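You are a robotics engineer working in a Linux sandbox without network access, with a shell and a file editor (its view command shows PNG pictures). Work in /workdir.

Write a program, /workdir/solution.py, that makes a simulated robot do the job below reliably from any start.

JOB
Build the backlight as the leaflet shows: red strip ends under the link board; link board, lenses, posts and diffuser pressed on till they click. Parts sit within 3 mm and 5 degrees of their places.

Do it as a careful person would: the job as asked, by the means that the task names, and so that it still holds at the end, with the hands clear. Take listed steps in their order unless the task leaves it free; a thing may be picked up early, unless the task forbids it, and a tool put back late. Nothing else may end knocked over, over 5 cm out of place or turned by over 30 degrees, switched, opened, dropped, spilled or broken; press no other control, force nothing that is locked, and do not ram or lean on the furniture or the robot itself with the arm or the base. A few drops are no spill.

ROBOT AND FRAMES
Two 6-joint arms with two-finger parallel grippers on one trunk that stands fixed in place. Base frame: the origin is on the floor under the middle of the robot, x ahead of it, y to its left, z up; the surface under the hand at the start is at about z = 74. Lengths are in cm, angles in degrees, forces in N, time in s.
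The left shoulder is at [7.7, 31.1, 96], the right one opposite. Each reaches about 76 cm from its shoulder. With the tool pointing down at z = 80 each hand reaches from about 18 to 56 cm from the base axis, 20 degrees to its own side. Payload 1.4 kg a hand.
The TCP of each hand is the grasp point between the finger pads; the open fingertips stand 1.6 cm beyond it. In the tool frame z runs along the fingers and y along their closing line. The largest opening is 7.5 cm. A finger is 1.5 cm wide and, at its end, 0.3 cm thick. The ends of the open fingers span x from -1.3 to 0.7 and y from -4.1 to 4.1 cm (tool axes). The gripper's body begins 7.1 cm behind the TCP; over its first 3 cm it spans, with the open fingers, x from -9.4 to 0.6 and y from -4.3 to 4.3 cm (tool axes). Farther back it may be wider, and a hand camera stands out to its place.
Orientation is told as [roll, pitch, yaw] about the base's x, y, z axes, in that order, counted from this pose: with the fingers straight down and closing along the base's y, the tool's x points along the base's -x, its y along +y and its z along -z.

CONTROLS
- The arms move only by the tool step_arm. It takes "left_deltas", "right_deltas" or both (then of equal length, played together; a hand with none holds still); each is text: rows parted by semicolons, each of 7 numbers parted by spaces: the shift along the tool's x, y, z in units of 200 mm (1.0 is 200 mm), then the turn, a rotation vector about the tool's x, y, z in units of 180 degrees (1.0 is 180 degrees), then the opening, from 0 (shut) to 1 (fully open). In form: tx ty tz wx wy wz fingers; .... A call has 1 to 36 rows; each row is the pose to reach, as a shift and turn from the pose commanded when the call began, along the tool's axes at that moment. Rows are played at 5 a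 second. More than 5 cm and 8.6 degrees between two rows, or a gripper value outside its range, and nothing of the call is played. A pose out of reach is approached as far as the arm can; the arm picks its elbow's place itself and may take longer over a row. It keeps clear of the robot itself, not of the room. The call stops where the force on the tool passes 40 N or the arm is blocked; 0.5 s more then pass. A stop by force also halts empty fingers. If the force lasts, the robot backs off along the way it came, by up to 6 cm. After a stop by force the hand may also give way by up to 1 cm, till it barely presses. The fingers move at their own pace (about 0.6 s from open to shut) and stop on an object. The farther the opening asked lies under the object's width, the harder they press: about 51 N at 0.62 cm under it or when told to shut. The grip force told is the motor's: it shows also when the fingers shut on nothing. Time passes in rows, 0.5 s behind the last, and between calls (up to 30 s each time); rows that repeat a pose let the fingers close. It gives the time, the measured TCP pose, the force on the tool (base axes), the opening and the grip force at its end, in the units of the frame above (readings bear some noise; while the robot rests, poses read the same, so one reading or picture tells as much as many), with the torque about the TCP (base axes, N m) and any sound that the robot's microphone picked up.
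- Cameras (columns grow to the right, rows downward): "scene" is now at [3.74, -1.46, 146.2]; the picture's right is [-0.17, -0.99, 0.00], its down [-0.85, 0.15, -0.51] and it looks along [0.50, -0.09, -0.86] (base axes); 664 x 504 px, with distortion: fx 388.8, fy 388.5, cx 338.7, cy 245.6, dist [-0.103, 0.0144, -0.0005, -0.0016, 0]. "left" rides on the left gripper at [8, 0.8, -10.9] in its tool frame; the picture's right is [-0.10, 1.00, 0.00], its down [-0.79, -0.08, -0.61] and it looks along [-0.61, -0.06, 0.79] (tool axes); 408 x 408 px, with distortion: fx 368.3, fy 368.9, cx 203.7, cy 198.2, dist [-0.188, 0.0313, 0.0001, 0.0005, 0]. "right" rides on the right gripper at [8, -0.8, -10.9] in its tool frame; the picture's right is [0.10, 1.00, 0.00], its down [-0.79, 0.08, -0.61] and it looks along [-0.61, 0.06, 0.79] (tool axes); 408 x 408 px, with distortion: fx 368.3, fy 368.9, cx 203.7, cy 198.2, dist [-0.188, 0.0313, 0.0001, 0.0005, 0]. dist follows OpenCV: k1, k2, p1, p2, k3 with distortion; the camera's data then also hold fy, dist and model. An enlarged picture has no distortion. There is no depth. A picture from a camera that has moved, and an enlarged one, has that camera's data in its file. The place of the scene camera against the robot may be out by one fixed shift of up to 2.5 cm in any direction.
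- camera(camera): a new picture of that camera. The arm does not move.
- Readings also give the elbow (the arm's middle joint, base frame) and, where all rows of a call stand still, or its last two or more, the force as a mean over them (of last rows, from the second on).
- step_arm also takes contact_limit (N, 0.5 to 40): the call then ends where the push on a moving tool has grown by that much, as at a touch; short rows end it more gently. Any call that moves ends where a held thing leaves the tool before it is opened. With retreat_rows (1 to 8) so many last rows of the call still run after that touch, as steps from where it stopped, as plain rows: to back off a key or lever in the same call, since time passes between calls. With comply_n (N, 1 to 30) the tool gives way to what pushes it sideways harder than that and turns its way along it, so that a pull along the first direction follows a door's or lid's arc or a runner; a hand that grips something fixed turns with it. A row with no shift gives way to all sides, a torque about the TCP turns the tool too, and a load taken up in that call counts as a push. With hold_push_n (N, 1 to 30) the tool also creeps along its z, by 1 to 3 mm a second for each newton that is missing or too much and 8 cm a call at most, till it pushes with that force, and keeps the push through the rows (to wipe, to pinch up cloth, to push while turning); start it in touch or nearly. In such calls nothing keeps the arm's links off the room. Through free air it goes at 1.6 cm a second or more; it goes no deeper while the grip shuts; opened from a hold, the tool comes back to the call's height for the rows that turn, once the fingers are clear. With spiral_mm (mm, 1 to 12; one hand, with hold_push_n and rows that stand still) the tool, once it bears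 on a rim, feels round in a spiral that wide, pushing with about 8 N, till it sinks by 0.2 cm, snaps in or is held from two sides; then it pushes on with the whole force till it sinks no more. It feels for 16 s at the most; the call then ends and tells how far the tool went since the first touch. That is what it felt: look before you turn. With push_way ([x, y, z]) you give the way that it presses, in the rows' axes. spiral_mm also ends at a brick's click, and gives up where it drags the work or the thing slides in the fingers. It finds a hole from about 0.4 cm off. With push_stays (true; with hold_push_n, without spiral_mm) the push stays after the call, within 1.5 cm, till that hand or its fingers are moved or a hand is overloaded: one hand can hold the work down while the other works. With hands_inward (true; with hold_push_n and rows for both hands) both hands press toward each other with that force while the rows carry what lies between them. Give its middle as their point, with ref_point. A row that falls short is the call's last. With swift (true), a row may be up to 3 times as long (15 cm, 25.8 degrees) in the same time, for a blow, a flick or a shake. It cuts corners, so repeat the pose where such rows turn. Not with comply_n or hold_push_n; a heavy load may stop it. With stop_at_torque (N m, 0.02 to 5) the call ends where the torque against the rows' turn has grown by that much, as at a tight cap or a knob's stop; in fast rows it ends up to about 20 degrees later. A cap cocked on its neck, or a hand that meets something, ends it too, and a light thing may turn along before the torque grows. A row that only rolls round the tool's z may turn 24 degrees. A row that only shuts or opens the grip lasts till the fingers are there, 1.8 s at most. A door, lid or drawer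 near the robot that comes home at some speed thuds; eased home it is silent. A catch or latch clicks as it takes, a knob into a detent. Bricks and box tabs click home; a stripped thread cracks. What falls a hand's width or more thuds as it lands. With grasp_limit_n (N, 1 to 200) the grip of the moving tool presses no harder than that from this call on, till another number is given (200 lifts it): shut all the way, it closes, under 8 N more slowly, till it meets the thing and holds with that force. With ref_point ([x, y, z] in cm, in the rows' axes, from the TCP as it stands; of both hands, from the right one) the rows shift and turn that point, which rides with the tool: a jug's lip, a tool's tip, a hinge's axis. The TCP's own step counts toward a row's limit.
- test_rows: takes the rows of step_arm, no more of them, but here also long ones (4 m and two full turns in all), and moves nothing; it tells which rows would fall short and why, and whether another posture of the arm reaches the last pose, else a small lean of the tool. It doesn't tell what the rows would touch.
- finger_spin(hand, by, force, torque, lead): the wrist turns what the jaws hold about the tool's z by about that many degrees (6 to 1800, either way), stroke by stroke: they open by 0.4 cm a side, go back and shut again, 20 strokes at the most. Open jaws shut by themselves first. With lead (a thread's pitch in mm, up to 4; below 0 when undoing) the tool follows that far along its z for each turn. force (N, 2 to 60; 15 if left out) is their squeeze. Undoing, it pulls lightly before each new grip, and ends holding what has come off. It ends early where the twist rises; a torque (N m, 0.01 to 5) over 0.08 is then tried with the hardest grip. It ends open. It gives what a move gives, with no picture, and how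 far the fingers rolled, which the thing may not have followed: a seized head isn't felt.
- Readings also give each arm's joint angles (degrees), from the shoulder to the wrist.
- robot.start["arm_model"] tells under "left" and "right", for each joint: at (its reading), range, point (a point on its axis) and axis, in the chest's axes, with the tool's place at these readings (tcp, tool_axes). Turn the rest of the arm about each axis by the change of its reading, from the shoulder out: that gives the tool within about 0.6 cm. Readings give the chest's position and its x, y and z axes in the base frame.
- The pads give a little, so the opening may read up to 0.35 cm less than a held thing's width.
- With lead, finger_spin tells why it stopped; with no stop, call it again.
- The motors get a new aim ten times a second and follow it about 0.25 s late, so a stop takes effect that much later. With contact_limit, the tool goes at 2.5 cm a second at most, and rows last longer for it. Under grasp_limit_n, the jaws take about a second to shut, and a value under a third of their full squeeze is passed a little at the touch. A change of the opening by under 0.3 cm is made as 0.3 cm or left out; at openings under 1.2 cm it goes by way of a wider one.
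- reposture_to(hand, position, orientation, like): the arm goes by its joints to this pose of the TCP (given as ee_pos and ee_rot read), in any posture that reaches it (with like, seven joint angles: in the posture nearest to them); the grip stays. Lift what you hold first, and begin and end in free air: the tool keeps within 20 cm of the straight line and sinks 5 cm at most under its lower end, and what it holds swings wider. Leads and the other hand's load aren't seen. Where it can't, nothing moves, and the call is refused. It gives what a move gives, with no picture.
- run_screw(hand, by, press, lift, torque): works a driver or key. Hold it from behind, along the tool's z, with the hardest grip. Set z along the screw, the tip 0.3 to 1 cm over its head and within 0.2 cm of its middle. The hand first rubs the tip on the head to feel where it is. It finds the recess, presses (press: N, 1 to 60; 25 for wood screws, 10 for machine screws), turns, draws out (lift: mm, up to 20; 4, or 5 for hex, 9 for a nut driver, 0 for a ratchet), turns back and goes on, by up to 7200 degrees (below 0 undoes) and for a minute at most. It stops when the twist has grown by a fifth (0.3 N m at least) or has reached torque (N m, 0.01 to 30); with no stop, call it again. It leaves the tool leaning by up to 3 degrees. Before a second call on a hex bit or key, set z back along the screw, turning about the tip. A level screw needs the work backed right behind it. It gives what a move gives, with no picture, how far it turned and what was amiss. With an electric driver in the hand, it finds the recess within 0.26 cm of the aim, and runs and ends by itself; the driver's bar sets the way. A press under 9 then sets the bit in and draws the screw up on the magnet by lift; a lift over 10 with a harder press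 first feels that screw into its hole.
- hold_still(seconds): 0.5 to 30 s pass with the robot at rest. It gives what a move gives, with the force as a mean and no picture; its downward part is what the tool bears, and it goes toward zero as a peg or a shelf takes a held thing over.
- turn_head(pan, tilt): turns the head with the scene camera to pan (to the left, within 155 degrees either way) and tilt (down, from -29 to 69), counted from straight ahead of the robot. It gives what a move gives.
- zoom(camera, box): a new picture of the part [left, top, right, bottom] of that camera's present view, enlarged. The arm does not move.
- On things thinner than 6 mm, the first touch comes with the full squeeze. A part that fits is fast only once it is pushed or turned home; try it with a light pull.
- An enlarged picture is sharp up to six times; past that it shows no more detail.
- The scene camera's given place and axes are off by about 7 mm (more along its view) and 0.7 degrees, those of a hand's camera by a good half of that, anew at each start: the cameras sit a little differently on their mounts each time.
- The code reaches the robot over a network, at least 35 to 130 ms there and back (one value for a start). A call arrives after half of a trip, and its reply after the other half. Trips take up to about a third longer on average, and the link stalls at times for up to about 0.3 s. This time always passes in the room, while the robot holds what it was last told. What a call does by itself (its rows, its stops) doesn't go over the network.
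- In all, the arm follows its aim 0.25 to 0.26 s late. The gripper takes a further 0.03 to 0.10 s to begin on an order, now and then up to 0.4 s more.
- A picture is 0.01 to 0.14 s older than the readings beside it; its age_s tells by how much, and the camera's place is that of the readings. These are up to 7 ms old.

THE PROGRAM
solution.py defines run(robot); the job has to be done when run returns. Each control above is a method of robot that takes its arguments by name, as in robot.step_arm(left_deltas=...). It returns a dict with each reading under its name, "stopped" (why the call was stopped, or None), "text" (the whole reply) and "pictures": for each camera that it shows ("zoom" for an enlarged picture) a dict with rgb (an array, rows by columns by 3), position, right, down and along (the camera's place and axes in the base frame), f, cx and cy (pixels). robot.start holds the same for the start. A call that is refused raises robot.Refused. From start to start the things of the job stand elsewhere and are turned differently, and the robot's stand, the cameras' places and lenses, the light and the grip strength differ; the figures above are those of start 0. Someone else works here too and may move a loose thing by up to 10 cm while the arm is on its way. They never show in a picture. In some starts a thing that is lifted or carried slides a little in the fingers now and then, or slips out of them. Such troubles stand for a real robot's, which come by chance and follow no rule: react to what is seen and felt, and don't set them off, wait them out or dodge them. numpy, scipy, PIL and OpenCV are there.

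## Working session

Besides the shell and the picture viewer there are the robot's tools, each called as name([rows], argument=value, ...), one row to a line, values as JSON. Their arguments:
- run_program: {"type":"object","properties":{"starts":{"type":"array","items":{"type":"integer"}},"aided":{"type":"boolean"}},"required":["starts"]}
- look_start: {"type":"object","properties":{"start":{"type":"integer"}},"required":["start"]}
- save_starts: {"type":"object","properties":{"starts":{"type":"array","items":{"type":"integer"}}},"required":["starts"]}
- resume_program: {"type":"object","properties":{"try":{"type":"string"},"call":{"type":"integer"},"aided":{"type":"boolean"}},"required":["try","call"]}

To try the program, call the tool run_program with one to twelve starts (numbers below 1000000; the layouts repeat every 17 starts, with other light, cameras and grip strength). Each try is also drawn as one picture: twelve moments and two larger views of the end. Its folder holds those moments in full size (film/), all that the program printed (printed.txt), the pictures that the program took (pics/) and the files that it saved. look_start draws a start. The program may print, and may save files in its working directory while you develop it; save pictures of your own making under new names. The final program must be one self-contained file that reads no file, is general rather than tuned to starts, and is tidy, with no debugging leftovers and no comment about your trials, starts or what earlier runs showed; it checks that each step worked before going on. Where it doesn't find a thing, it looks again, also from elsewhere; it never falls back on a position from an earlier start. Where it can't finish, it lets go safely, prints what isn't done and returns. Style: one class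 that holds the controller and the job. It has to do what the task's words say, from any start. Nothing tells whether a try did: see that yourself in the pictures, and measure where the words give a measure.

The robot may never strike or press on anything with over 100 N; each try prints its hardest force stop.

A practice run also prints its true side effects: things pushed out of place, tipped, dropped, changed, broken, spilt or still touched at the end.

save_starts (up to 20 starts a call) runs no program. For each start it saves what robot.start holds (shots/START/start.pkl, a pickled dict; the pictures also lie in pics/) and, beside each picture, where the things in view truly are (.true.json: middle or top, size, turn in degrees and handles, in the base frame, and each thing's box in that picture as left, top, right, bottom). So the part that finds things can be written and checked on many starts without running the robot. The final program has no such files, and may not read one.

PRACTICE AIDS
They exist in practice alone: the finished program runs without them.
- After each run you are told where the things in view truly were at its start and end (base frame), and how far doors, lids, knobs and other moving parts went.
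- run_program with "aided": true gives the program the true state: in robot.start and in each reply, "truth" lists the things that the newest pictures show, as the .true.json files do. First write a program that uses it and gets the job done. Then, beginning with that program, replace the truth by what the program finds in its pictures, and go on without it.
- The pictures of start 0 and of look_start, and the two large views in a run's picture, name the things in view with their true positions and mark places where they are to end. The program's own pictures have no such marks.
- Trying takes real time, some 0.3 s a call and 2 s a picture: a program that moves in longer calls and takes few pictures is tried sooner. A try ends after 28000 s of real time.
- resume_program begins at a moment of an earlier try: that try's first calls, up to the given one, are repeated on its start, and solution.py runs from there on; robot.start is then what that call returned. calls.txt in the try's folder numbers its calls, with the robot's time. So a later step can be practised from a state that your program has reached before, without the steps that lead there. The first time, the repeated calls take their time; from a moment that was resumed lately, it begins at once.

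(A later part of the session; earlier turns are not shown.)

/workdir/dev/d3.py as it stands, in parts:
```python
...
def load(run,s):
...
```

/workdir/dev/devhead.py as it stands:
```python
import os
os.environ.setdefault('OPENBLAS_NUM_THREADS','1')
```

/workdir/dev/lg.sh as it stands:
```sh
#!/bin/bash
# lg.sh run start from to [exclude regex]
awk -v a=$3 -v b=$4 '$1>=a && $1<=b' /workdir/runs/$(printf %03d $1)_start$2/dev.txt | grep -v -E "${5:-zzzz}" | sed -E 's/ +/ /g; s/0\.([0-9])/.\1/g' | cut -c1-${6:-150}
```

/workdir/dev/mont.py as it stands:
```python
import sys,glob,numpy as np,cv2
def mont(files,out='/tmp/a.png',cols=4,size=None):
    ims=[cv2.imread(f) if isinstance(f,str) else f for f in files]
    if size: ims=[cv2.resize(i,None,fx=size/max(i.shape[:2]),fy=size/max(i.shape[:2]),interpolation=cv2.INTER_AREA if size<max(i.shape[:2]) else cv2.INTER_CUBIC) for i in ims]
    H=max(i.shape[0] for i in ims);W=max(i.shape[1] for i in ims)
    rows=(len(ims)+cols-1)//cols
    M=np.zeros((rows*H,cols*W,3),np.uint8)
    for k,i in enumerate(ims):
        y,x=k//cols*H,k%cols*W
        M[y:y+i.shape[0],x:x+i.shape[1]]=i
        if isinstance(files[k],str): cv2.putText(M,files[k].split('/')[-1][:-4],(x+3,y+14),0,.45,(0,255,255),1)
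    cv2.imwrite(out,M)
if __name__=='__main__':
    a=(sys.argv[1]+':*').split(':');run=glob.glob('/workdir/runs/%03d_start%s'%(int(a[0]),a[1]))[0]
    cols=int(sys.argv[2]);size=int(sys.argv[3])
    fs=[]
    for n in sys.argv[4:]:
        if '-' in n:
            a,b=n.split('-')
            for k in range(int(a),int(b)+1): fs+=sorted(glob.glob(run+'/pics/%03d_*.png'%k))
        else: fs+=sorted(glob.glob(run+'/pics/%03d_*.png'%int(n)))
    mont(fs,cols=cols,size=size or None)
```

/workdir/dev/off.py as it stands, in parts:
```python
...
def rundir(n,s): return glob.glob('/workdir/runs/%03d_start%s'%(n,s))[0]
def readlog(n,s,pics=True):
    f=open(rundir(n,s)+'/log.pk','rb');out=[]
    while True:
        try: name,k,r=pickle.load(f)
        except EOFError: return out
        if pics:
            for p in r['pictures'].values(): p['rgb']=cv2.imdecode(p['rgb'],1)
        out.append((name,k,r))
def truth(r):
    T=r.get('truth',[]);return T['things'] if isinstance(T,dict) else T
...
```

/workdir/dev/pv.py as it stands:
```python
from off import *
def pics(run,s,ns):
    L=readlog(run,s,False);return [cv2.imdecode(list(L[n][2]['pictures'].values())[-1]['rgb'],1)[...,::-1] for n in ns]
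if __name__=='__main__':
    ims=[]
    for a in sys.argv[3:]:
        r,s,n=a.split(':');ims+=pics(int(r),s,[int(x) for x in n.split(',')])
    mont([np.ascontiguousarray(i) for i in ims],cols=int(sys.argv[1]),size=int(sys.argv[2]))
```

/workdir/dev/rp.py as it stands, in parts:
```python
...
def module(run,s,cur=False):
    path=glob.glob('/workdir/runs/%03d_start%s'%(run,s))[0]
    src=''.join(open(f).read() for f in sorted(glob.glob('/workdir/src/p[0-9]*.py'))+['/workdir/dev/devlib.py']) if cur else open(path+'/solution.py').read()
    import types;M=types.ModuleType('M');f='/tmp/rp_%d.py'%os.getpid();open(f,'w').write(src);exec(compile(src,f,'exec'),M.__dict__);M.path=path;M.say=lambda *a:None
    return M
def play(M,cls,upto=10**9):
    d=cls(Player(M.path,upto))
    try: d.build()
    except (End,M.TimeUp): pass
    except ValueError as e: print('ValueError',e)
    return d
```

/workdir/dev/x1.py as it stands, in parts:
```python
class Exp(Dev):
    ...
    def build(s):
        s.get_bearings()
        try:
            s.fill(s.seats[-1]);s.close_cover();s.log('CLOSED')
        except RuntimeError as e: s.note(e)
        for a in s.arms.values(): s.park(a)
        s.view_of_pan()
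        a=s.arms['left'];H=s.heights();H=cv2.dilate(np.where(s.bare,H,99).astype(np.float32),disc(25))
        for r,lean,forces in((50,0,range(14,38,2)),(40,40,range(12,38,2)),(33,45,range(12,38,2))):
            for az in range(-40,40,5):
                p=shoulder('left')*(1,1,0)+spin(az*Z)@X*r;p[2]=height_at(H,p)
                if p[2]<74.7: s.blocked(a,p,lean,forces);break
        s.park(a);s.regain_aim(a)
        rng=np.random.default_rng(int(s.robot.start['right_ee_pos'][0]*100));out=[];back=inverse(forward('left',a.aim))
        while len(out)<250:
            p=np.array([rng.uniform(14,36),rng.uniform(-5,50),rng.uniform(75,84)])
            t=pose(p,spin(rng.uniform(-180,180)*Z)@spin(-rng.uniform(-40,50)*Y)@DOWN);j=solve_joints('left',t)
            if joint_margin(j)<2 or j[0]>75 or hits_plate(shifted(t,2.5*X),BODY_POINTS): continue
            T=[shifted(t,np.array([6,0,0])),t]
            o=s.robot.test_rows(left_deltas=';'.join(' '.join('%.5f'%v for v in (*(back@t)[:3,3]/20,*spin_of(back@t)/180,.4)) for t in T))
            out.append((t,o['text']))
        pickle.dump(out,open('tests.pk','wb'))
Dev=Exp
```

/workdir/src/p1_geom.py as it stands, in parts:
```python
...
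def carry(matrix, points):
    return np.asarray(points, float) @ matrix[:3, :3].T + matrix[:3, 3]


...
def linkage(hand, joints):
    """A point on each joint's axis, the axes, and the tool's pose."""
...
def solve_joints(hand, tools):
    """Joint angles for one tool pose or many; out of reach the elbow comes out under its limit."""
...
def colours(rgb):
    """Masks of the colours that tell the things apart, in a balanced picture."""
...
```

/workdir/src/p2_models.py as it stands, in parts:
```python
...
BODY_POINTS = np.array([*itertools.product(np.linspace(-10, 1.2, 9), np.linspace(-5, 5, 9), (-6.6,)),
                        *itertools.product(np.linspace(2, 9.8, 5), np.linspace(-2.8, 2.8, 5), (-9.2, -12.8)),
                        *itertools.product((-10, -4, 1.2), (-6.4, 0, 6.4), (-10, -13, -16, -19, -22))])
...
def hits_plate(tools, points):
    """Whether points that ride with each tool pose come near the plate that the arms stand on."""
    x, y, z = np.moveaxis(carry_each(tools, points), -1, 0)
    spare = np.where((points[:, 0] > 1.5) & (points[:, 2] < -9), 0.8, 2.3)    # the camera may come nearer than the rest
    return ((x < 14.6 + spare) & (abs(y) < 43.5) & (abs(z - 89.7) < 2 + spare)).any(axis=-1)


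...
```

```bash
cd /workdir/dev; for s in 5 9 15; do echo == $s; bash lg.sh 14 $s 28 400 'obs|hold |guess|blot|seat |peak' ; done; grep -h "out of reach" -m2 ../runs/014_start{9,15}/calls.txt | cut -c1-200; python3 - <<'E'
from off import *
for s in (9,15):
    L=readlog(14,s,False);r=L[-1][2];print([l for l in r['text'].split('\n') if 'reach' in l],r['left_ee_pos'],r['left_ee_rot'],r['left_joint angles'])
E
```

```text
== 5
29 52 SURVEY moved False {}
29 52 ==== SEAT 0 diffuser
29 52 pick diffuser right [38.13 -4.85 74.04] .23 .94 1.16 [.02 8.32 2.85] .06 False
39 65 at grasp [.29 -.02 -.09 .05 -.62 .03]
39 65 target err [.18 -.08 -.00] tilt 0/0
40 66 width 1.14 [-.29 -.03 .08 -.02 -.63 -.03]
42 68 true err [.05 -.10 .03] tilt 0/0
42 68 holding .71 None
44 72 true err [-.10 .10 -.04] tilt 1/2
47 74 true err [-.01 .12 -.01] tilt 1/1
50 76 true err [-.03 .06 -.04] tilt 1/1
51 76 miss .42 [.16 -.21 .00 -.35 -.47 -.18]
53 77 true err [.01 .09 -.09] tilt 0/1
54 77 miss .28 [.07 -.10 .00 -.10 -.11 .11]
56 78 true err [-.04 .01 -.03] tilt 0/0
57 78 miss .13 [.18 .02 .00 .42 -.29 -.16]
60 82 true err [.05 .07 -.01] tilt 2/2
61 82 miss .74 [.20 -.34 .00 -.67 -.35 -.11]
63 83 true err [.02 .02 -.08] tilt 1/2
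64 83 miss .79 [.13 -.06 .00 -.52 -.05 -.03]
66 84 true err [.01 .12 -.02] tilt 2/2
67 84 miss .84 [.05 -.04 .00 -.46 .15 .15]
69 88 down [.06 .02 .23 -.03 -.00 -.08]
70 88 true err [-.04 .13 .03] tilt 0/0
71 88 seen down [.05 -.02 .23 -.29 -.01 -.13]
72 90 pushed [.02 -.03 .19 -.30 .07 -.12]
77 100 check True .32 [.01 .00 .20 -.27 -.28 -.10]
77 100 PRESS (0 0 3.55)
81 110 push 8.00 (-1.10 .50 1.80) 0
82 111 push 13.60 (.10 -.90 16.60) 0
83 113 push 19.20 (.00 -.80 23.10) 0
84 115 HEARD snap
84 115 push 24.80 (-.30 .30 28.10) 1
87 119 true (((38.20 -7.80 75.60) 0) ((38.20 -7.80 77.40) 0))
87 119 CLOSED
89 123 unreachable [51.32 8.87 74.58] 0
92 131 B 40 12 8.15 14.96 (-1.40 1.10 15.80)
93 133 B 40 14 9.54 17.64 (-3.00 2.50 18.60)
94 135 B 40 16 1.82 2.07 (-2.90 2.10 2.50)
95 137 B 40 18 11.78 22.03 (-3.40 1.40 22.30)
96 139 B 40 20 12.96 24.29 (-2.00 1.20 22.40)
97 140 B 40 22 14.15 26.69 (-2.70 1.80 25.00)
98 142 B 40 24 15.40 29.27 (-4.30 1.70 29.00)
99 144 B 40 26 16.65 31.43 (-5.30 3.20 33.50)
100 146 B 40 28 17.88 33.67 STOP hand on something outside); the commanded pose is now the measured one
101 148 unreachable [31.28 8.79 74.00] 45
== 9
29 48 SURVEY moved False {}
29 48 ==== SEAT 0 diffuser
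29 48 pick diffuser right [53.28 -54.08 74.01] .68 2.35 1.16 [-.02 8.32 2.85] .21 False
39 62 at grasp [-.02 -.00 -.07 -.03 .10 -.13]
39 62 target err [.23 .03 -.00] tilt 0/0
40 63 width 1.15 [.00 -.02 .07 .11 -.03 .13]
42 65 true err [.30 -.00 .09] tilt 1/1
42 65 holding 1.67 None
44 71 true err [.09 .21 -.00] tilt 1/0
47 73 true err [.12 .09 -.16] tilt 2/2
50 74 true err [.10 .02 -.11] tilt 1/1
51 74 miss .34 [-.35 -.09 .00 -.16 .78 -.15]
53 76 true err [.04 .04 -.12] tilt 1/1
54 76 miss .14 [-.09 -.03 .00 .24 .35 .20]
57 78 true err [.06 -.00 -.14] tilt 1/2
58 78 miss .50 [-.32 -.17 .00 -.13 .58 -.16]
60 80 true err [.07 -.01 -.16] tilt 1/1
61 80 miss .51 [-.06 -.03 .00 .20 .15 -.01]
63 83 down [-.03 .05 .10 -.00 -.04 -.04]
64 83 true err [-.02 .05 -.10] tilt 0/0
65 83 seen down [-.01 -.02 .13 .03 .02 -.05]
66 85 pushed [-.03 .02 .00 .02 .12 -.04]
71 95 check True .16 [.06 .00 .11 .02 -.13 -.09]
71 95 PRESS (0 0 3.55)
75 104 push 8.00 (.70 -.20 1.20) 0
76 105 push 13.60 (-.20 .50 15.40) 0
77 107 HEARD snap
77 107 push 19.20 (.30 .20 22.30) 1
80 111 true (((44.60 -23.70 75.60) 0) ((44.60 -23.70 77.40) 0))
80 111 CLOSED
82 114 unreachable [49.30 5.00 74.61] 0
85 122 B 40 12 7.68 14.15 (-2.90 2.20 16.50)
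86 124 B 40 14 9.06 16.48 (-2.60 1.70 18.70)
87 126 B 40 16 1.24 18.91 (-3.40 1.90 21.20)
88 128 B 40 18 11.34 2.84 (-3.50 2.70 24.30)
89 129 B 40 20 12.01 22.35 (-3.00 .80 24.30)
90 131 B 40 22 13.28 24.77 (-3.10 1.60 26.90)
91 133 B 40 24 14.44 26.95 (-5.00 1.90 31.40)
92 134 B 40 26 15.54 29.21 (-5.30 2.40 33.60)
93 136 B 40 28 16.67 31.13 (-5.80 3.30 37.70)
94 137 B 40 30 17.74 33.30 STOP the left arm stopped: a pose is out of reach
== 15
29 50 SURVEY moved False {}
29 50 ==== SEAT 0 diffuser
29 50 pick diffuser right [64.63 -57.52 74.03] 3.72 5.32 1.16 [8.21 8.32 2.98] 18.10 False
39 63 at grasp [-.05 .09 -.30 .23 .10 -.04]
39 63 target err [.41 .14 .00] tilt 0/0
40 65 width 1.13 [.19 .02 .26 -.07 .24 .06]
42 66 true err [.47 -.12 .40] tilt 3/3
42 66 holding 1.62 None
44 71 true err [.21 .25 -.22] tilt 1/2
47 73 true err [.14 .02 -.15] tilt 1/1
50 75 true err [.10 -.03 -.16] tilt 1/1
51 75 miss .10 [.08 .25 .00 .81 -.12 -.11]
54 78 true err [.10 -.02 -.13] tilt 1/1
55 78 miss .31 [.21 .17 .00 .59 -.32 .10]
57 80 true err [.06 .03 -.14] tilt 1/1
58 80 miss .31 [.23 .15 .00 .55 -.33 .04]
60 81 true err [.11 -.06 -.12] tilt 1/1
61 81 miss .22 [.22 .15 .00 .57 -.29 .02]
64 84 true err [.14 -.08 -.09] tilt 1/1
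65 84 miss .25 [-.06 .13 .00 .48 .24 -.03]
67 86 true err [.13 -.03 -.09] tilt 1/1
68 86 miss .24 [.05 .10 .00 .44 .01 -.08]
70 89 down [.09 .01 .12 .03 -.04 .04]
71 89 true err [.09 .01 -.08] tilt 0/0
72 89 seen down [.08 .00 .12 -.04 -.07 .09]
73 92 pushed [.00 -.01 -.05 -.08 .09 .11]
78 100 check True .14 [-.04 .04 .10 .07 .03 -.07]
78 100 PRESS (0 0 3.55)
82 109 push 8.00 (-.20 .20 9.30) 0
83 111 push 13.60 (.60 .90 14.70) 0
84 112 HEARD snap
84 112 push 19.20 (.40 -.20 21.20) 1
87 116 true (((42.40 -26.40 75.60) 0) ((42.40 -26.40 77.40) 0))
87 116 CLOSED
89 120 unreachable [44.30 -2.14 74.62] 0
92 128 B 40 12 7.94 14.27 (-2.70 1.80 18.10)
93 130 B 40 14 9.19 16.84 (-3.40 1.90 19.10)
94 132 B 40 16 1.44 19.11 (-3.20 2.00 22.00)
95 134 B 40 18 11.40 21.05 (-3.50 2.00 24.10)
96 136 B 40 20 12.29 22.72 (-3.60 1.50 24.90)
97 137 B 40 22 13.60 25.44 (-4.50 3.30 29.40)
98 139 B 40 24 14.79 27.62 (-4.20 3.00 3.10)
99 141 B 40 26 15.90 29.89 (-4.90 2.80 33.00)
100 143 B 40 28 17.07 32.05 (-5.30 2.90 36.00)
101 144 B 40 30 18.21 34.18 STOP the left arm stopped: a pose is out of reach
["left hand out of reach, approached as far as the arm can: row 1 (row 1: the arm would meet the robot's body; short by 0.6 cm and 0.0 degrees)"] [38.55, 10.73, 74.7] [-1.8, -39.9, -29.9] [29.8, 30.1, 0.0, 138.9, -28.9, 88.2, -0.1]
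["left hand out of reach, approached as far as the arm can: row 2 (row 2: the arm would meet the robot's body; short by 1.3 cm and 0.0 degrees)"] [39.11, 10.94, 74.37] [-0.9, -39.1, -27.2] [30.1, 31.2, 0.0, 137.2, -27.4, 90.9, 2.2]
```

```bash
cd /workdir/dev; cat > lg.sh <<'E'
#!/bin/bash
# lg.sh run start from to [exclude regex]
awk -v a=$3 -v b=$4 '$1>=a && $1<=b' /workdir/runs/$(printf %03d $1)_start$2/dev.txt | grep -v -E "${5:-zzzz}" | sed -E 's/ +/ /g; s/([^0-9])0\.([0-9])/\1.\2/g' | cut -c1-${6:-150}
E
python3 - <<'E'
from off import *
L=readlog(14,5,False);print(L[100][2]['stopped'],len(L[100][1]['left_deltas'].split(';')),L[100][2].get('left_mean force'))
T=pickle.load(open(rundir(14,5)+'/tests.pk','rb'))
import re,collections
C=collections.Counter(re.sub(r'[\d.]+','#',t[1])[:200] for t in T)
for k,v in C.most_common(8): print(v,repr(k))
L=readlog(14,12,False)
for n,(name,k,r) in enumerate(L): print(n,name,[t['centre'] for t in truth(r) if 'pan' in t['name']])
E
python3 pv.py 3 500 14:12:4,5,6,7,8,9
```

```text
stopped in row 6 (left hand): the arm was blocked (hand on something outside); the commanded pose is now the measured one 6 [-0.42, -0.25, 27.16]
235 'every row is in reach'
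8 'left hand would fall short: row # (row #: joint # at its end (# is at the shoulder); short by # cm and # degrees; another posture of the arm reaches the last pose)'
3 'left hand would fall short: row #, # (row #: joint # at its end (# is at the shoulder); short by # cm and # degrees; another posture of the arm reaches the last pose)'
1 "left hand would fall short: row # (row #: the arm would meet the robot's body; short by # cm and # degrees; no clear posture reaches the last pose from here; it does with the tool turned by [#, #, #] "
1 "left hand would fall short: row # (row #: the arm would meet the robot's body; short by # cm and # degrees; no clear posture reaches the last pose from here; it does with the tool turned by [-#, #, #]"
1 "left hand would fall short: row # (row #: the arm would meet the robot's body; short by # cm and # degrees; no clear posture reaches the last pose from here; it does with the tool turned by [-#, #, -#"
1 "left hand would fall short: row # (row #: the arm would meet the robot's body; short by # cm and # degrees; no clear posture reaches the last pose from here)"
0 start [[45.2, -0.9, 75.6]]
1 turn_head [[45.2, -0.9, 75.6]]
2 step_arm [[45.2, -0.9, 75.6]]
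3 step_arm [[45.2, -0.9, 75.6]]
4 zoom [[45.2, -0.9, 75.6]]
5 zoom [[45.2, -0.9, 75.6]]
6 zoom [[45.2, -0.9, 75.6]]
7 zoom [[45.2, -0.9, 75.6]]
8 zoom [[45.2, -0.9, 75.6]]
9 zoom [[45.2, -0.9, 75.6]]
```

View /tmp/a.png

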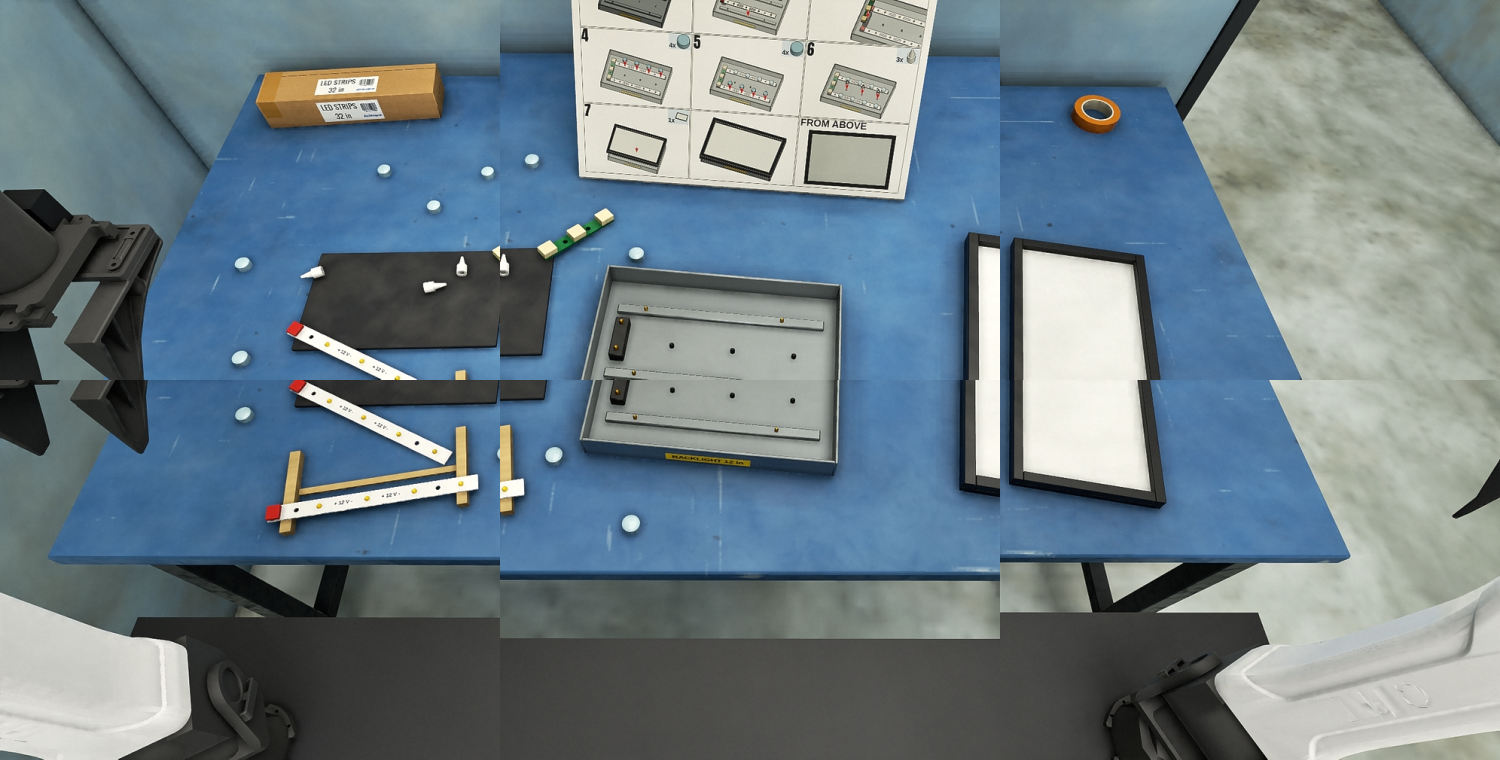

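```bash
cd /workdir/dev; cat > q8.py <<'E'
from rp import *
M=module(14,12,cur=True);globals().update({k:v for k,v in vars(M).items() if not k.startswith('__')})
class D(M.Dev):
    def log(s,*a): print(*map(fmt,a))
    def find_pan(s,plan):
        m=colours(plan.rgb);global im
        im=np.hstack([np.clip(plan.rgb,0,255).astype(np.uint8),np.dstack([m['light']*255]*3).astype(np.uint8)]);cv2.imwrite('/tmp/a.png',cv2.resize(im[...,::-1],None,fx=.7,fy=.7))
        return M.Dev.find_pan(s,plan)
try: play(M,D)
except RuntimeError as e: print(e)
E
python3 q8.py | head -30; python3 - <<'E'
from off import *
T=pickle.load(open(rundir(14,5)+'/tests.pk','rb'))
for t,x in T:
    if 'body' in x:
        j=solve_joints('left',t);P=carry(t,BODY_POINTS);m=(abs(P[:,2]-89.7)<4.3)
        print(t[:3,3],j,hits_plate(t,BODY_POINTS),x[x.index('row'):][:12],x[x.index('short by'):][:16],linkage('left',j)[0][3:5].round(1).tolist())
print('ok ones near')
for t,x in T:
    j=solve_joints('left',t)
    if 'every' in x and (j[2]>150 or hits_plate(t,BODY_POINTS)): print(t[:3,3],j,hits_plate(t,BODY_POINTS))
E
```

```text
[24.27 33.74 76.39] [-11.6    3.68 158.96   2.73  86.79 -12.11] True row 2 (row 2 short by 5.4 cm  [[22.4, 33.4, 100.8], [24.2, 33.7, 93.6]]
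[29.31  9.57 78.63] [ 51.88  24.   124.85  31.44 124.26  90.51] True row 2 (row 2 short by 0.4 cm  [[24.9, 6.0, 102.3], [24.8, 6.0, 94.9]]
[27.4  43.27 82.32] [-33.38 -14.67 164.47 -10.54  86.55  -4.  ] True row 2 (row 2 short by 4.0 cm  [[16.7, 37.1, 103.4], [20.7, 39.7, 97.8]]
[15.16 20.18 80.26] [ 14.64  31.43 134.2   49.81  70.87  24.72] True row 2 (row 2 short by 2.7 cm  [[32.8, 23.0, 96.3], [28.6, 24.1, 90.3]]
ok ones near
[23.53 37.92 81.15] [  -8.14   -7.58  154.77   31.72   93.89 -105.69] True
[31.06 22.64 77.72] [ 31.95  10.25 154.66  -6.88 126.73  56.  ] True
[30.66 31.61 82.74] [ -9.61 -13.94 159.67  -0.46  76.45 -18.68] True
[32.25 30.96 82.61] [  1.98  -7.46 153.32   2.72 100.87  17.16] False
[25.61  6.82 81.02] [ 50.35   6.06 143.85   0.36  91.98   3.45] True
[29.51  4.52 76.08] [ 62.27  57.6   82.84  61.28 111.78 -42.96] True
[28.19 22.28 79.74] [-13.44  12.7  157.16   6.4   57.27  96.89] True
[22.13 43.6  76.87] [-42.13  12.02 146.26  14.47  92.68  20.13] True
[23.9  39.88 75.06] [-58.09  38.32 132.02  31.25  64.89  47.  ] True
[23.81  9.14 76.91] [ 58.27  30.68 120.13  34.54  94.59 -40.49] True
[23.47 28.02 79.38] [-25.62  11.58 150.4   27.87  70.12  62.95] False
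[27.48 24.95 83.  ] [ 43.59  14.96 137.87  39.73 117.35 -64.12] True
[20.96  4.73 75.71] [ 40.66  27.19 137.47  10.01  42.05 -82.84] True
[23.05 38.42 82.96] [-21.7  -15.72 153.81  26.98 105.86  45.69] True
[25.67 35.13 77.36] [-10.68  14.16 142.38  21.88  89.39 -20.99] True
[25.68 20.22 77.63] [ 20.36  13.54 141.81  21.96  92.65  44.58] True
[23.19  0.55 79.91] [ 65.01  43.11  90.49  56.13  94.51 -24.64] True
[23.46 27.76 83.72] [  3.71 -12.34 148.54  48.42  99.7  115.64] True
[17.69 36.3  82.21] [-39.22  32.74 124.15  62.03  83.44   8.05] True
[30.4  21.77 75.72] [ -1.05  18.73 154.4  -10.45  45.95 -65.83] False
[24.61  4.81 79.69] [ 43.95   9.85 155.91 -27.47  65.41 -25.03] True
[24.48  0.84 83.2 ] [ 55.35  23.52 109.88  49.61  99.55 107.56] True
[24.39 30.3  82.02] [-16.41  -7.84 151.69  36.06  58.6  -89.83] True
[24.2  35.5  82.22] [  -6.61   -7.97  150.14   38.5    86.77 -101.65] False
[32.4  32.78 79.8 ] [-13.14  -0.61 159.93 -14.39  72.78 -22.86] False
[21.45 27.69 80.19] [-12.25  11.82 143.26  37.72  79.97  37.5 ] True
[18.82 46.24 82.98] [-38.46  -3.01 144.55  39.99 120.81  92.98] True
[20.97 10.75 79.65] [ 20.32  13.83 158.12   1.47  56.07 101.69] True
[30.78 32.71 79.95] [-19.01   2.6  151.01   9.13  58.31 -59.39] False
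[28.76 33.08 80.94] [-18.59  -2.33 150.69  18.04  62.05 -62.7 ] False
[25.13 31.32 77.68] [ 35.71  28.63 146.15  23.2  123.04 -59.25] True
[29.65 -1.91 81.52] [ 56.29  17.65 137.19 -19.77  99.13   9.04] True
[21.93 11.86 77.21] [ 35.96  12.54 147.06  14.35  57.37 -78.9 ] True
[35.89 18.28 78.47] [ 23.36  14.47 159.   -41.01  94.95   4.51] False
[19.14 46.08 79.94] [-24.82   7.54 149.78  25.44 107.25 -80.74] True
[22.35 38.69 81.31] [ -7.54   2.74 146.63  43.27 126.07 110.84] TrueTraceback (most recent call last):
  File "/workdir/dev/q8.py", line 2, in <module>
    M=module(14,12,cur=True);globals().update({k:v for k,v in vars(M).items() if not k.startswith('__')})
  File "/workdir/dev/rp.py", line 27, in module
    import types;M=types.ModuleType('M');f='/tmp/rp_%d.py'%os.getpid();open(f,'w').write(src);exec(compile(src,f,'exec'),M.__dict__);M.path=path;M.say=lambda *a:None
                                                                                              ~~~~^^^^^^^^^^^^^^^^^^^^^^^^^^^^^^^^^^
  File "/tmp/rp_5500.py", line 1949, in <module>
    LOG=open('dev.txt','w',buffering=1) if not os.environ.get('OFFLINE') else None
                                               ^^
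NameError: name 'os' is not defined. Did you forget to import 'os'?
```

```bash
cd /workdir; ls; ls dev src; wc -l src/*; cat dev/mk.sh; cat dev/q8.py
```

```text
__pycache__
dev
pics
runs
shots
solution.py
src
start0
dev:
a1.py
a2.py
a3.py
a4.py
a5.py
a6.py
a7.py
a8.py
a9.py
b1.py
b2.py
b3.py
c1.py
c2.py
c3.py
cond.sh
d1.py
d2.py
d3.py
d4.py
d5.py
d6.py
d7.py
d8.py
devhead.py
devlib.py
devlib_old.py
e1.py
e2.py
e3.py
e4.py
e5.py
e6.py
e7.py
ed.py
fitpar.py
k0.py
kin0.py
land.py
lg.sh
lib0.py
lib1.py
m1.py
m2.py
m3.py
mk.sh
mock.py
mockall.sh
models.py
mont.py
off.py
par.json
pv.py
q1.py
q2.py
q3.py
q4.py
q5.py
q6.py
q7.py
q8.py
r1.py
r2.py
rp.py
story.py
t1.py
t2.py
t3.py
t4.py
t5.py
top.py
v0.py
x1.py

src:
p1_geom.py
p2_models.py
p3_base.py
p4_find.py
p5_plan.py
p6_handle.py
p7_job.py
   466 src/p1_geom.py
   322 src/p2_models.py
   404 src/p3_base.py
   257 src/p4_find.py
   127 src/p5_plan.py
   257 src/p6_handle.py
    98 src/p7_job.py
  1931 total
#!/bin/bash
cd /workdir; cat dev/devhead.py src/p[0-9]*.py dev/devlib.py "${@/#/dev/}" > solution.py; python3 -m py_compile solution.py
from rp import *
M=module(14,12,cur=True);globals().update({k:v for k,v in vars(M).items() if not k.startswith('__')})
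class D(M.Dev):
    def log(s,*a): print(*map(fmt,a))
    def find_pan(s,plan):
        m=colours(plan.rgb);global im
        im=np.hstack([np.clip(plan.rgb,0,255).astype(np.uint8),np.dstack([m['light']*255]*3).astype(np.uint8)]);cv2.imwrite('/tmp/a.png',cv2.resize(im[...,::-1],None,fx=.7,fy=.7))
        return M.Dev.find_pan(s,plan)
try: play(M,D)
except RuntimeError as e: print(e)
```

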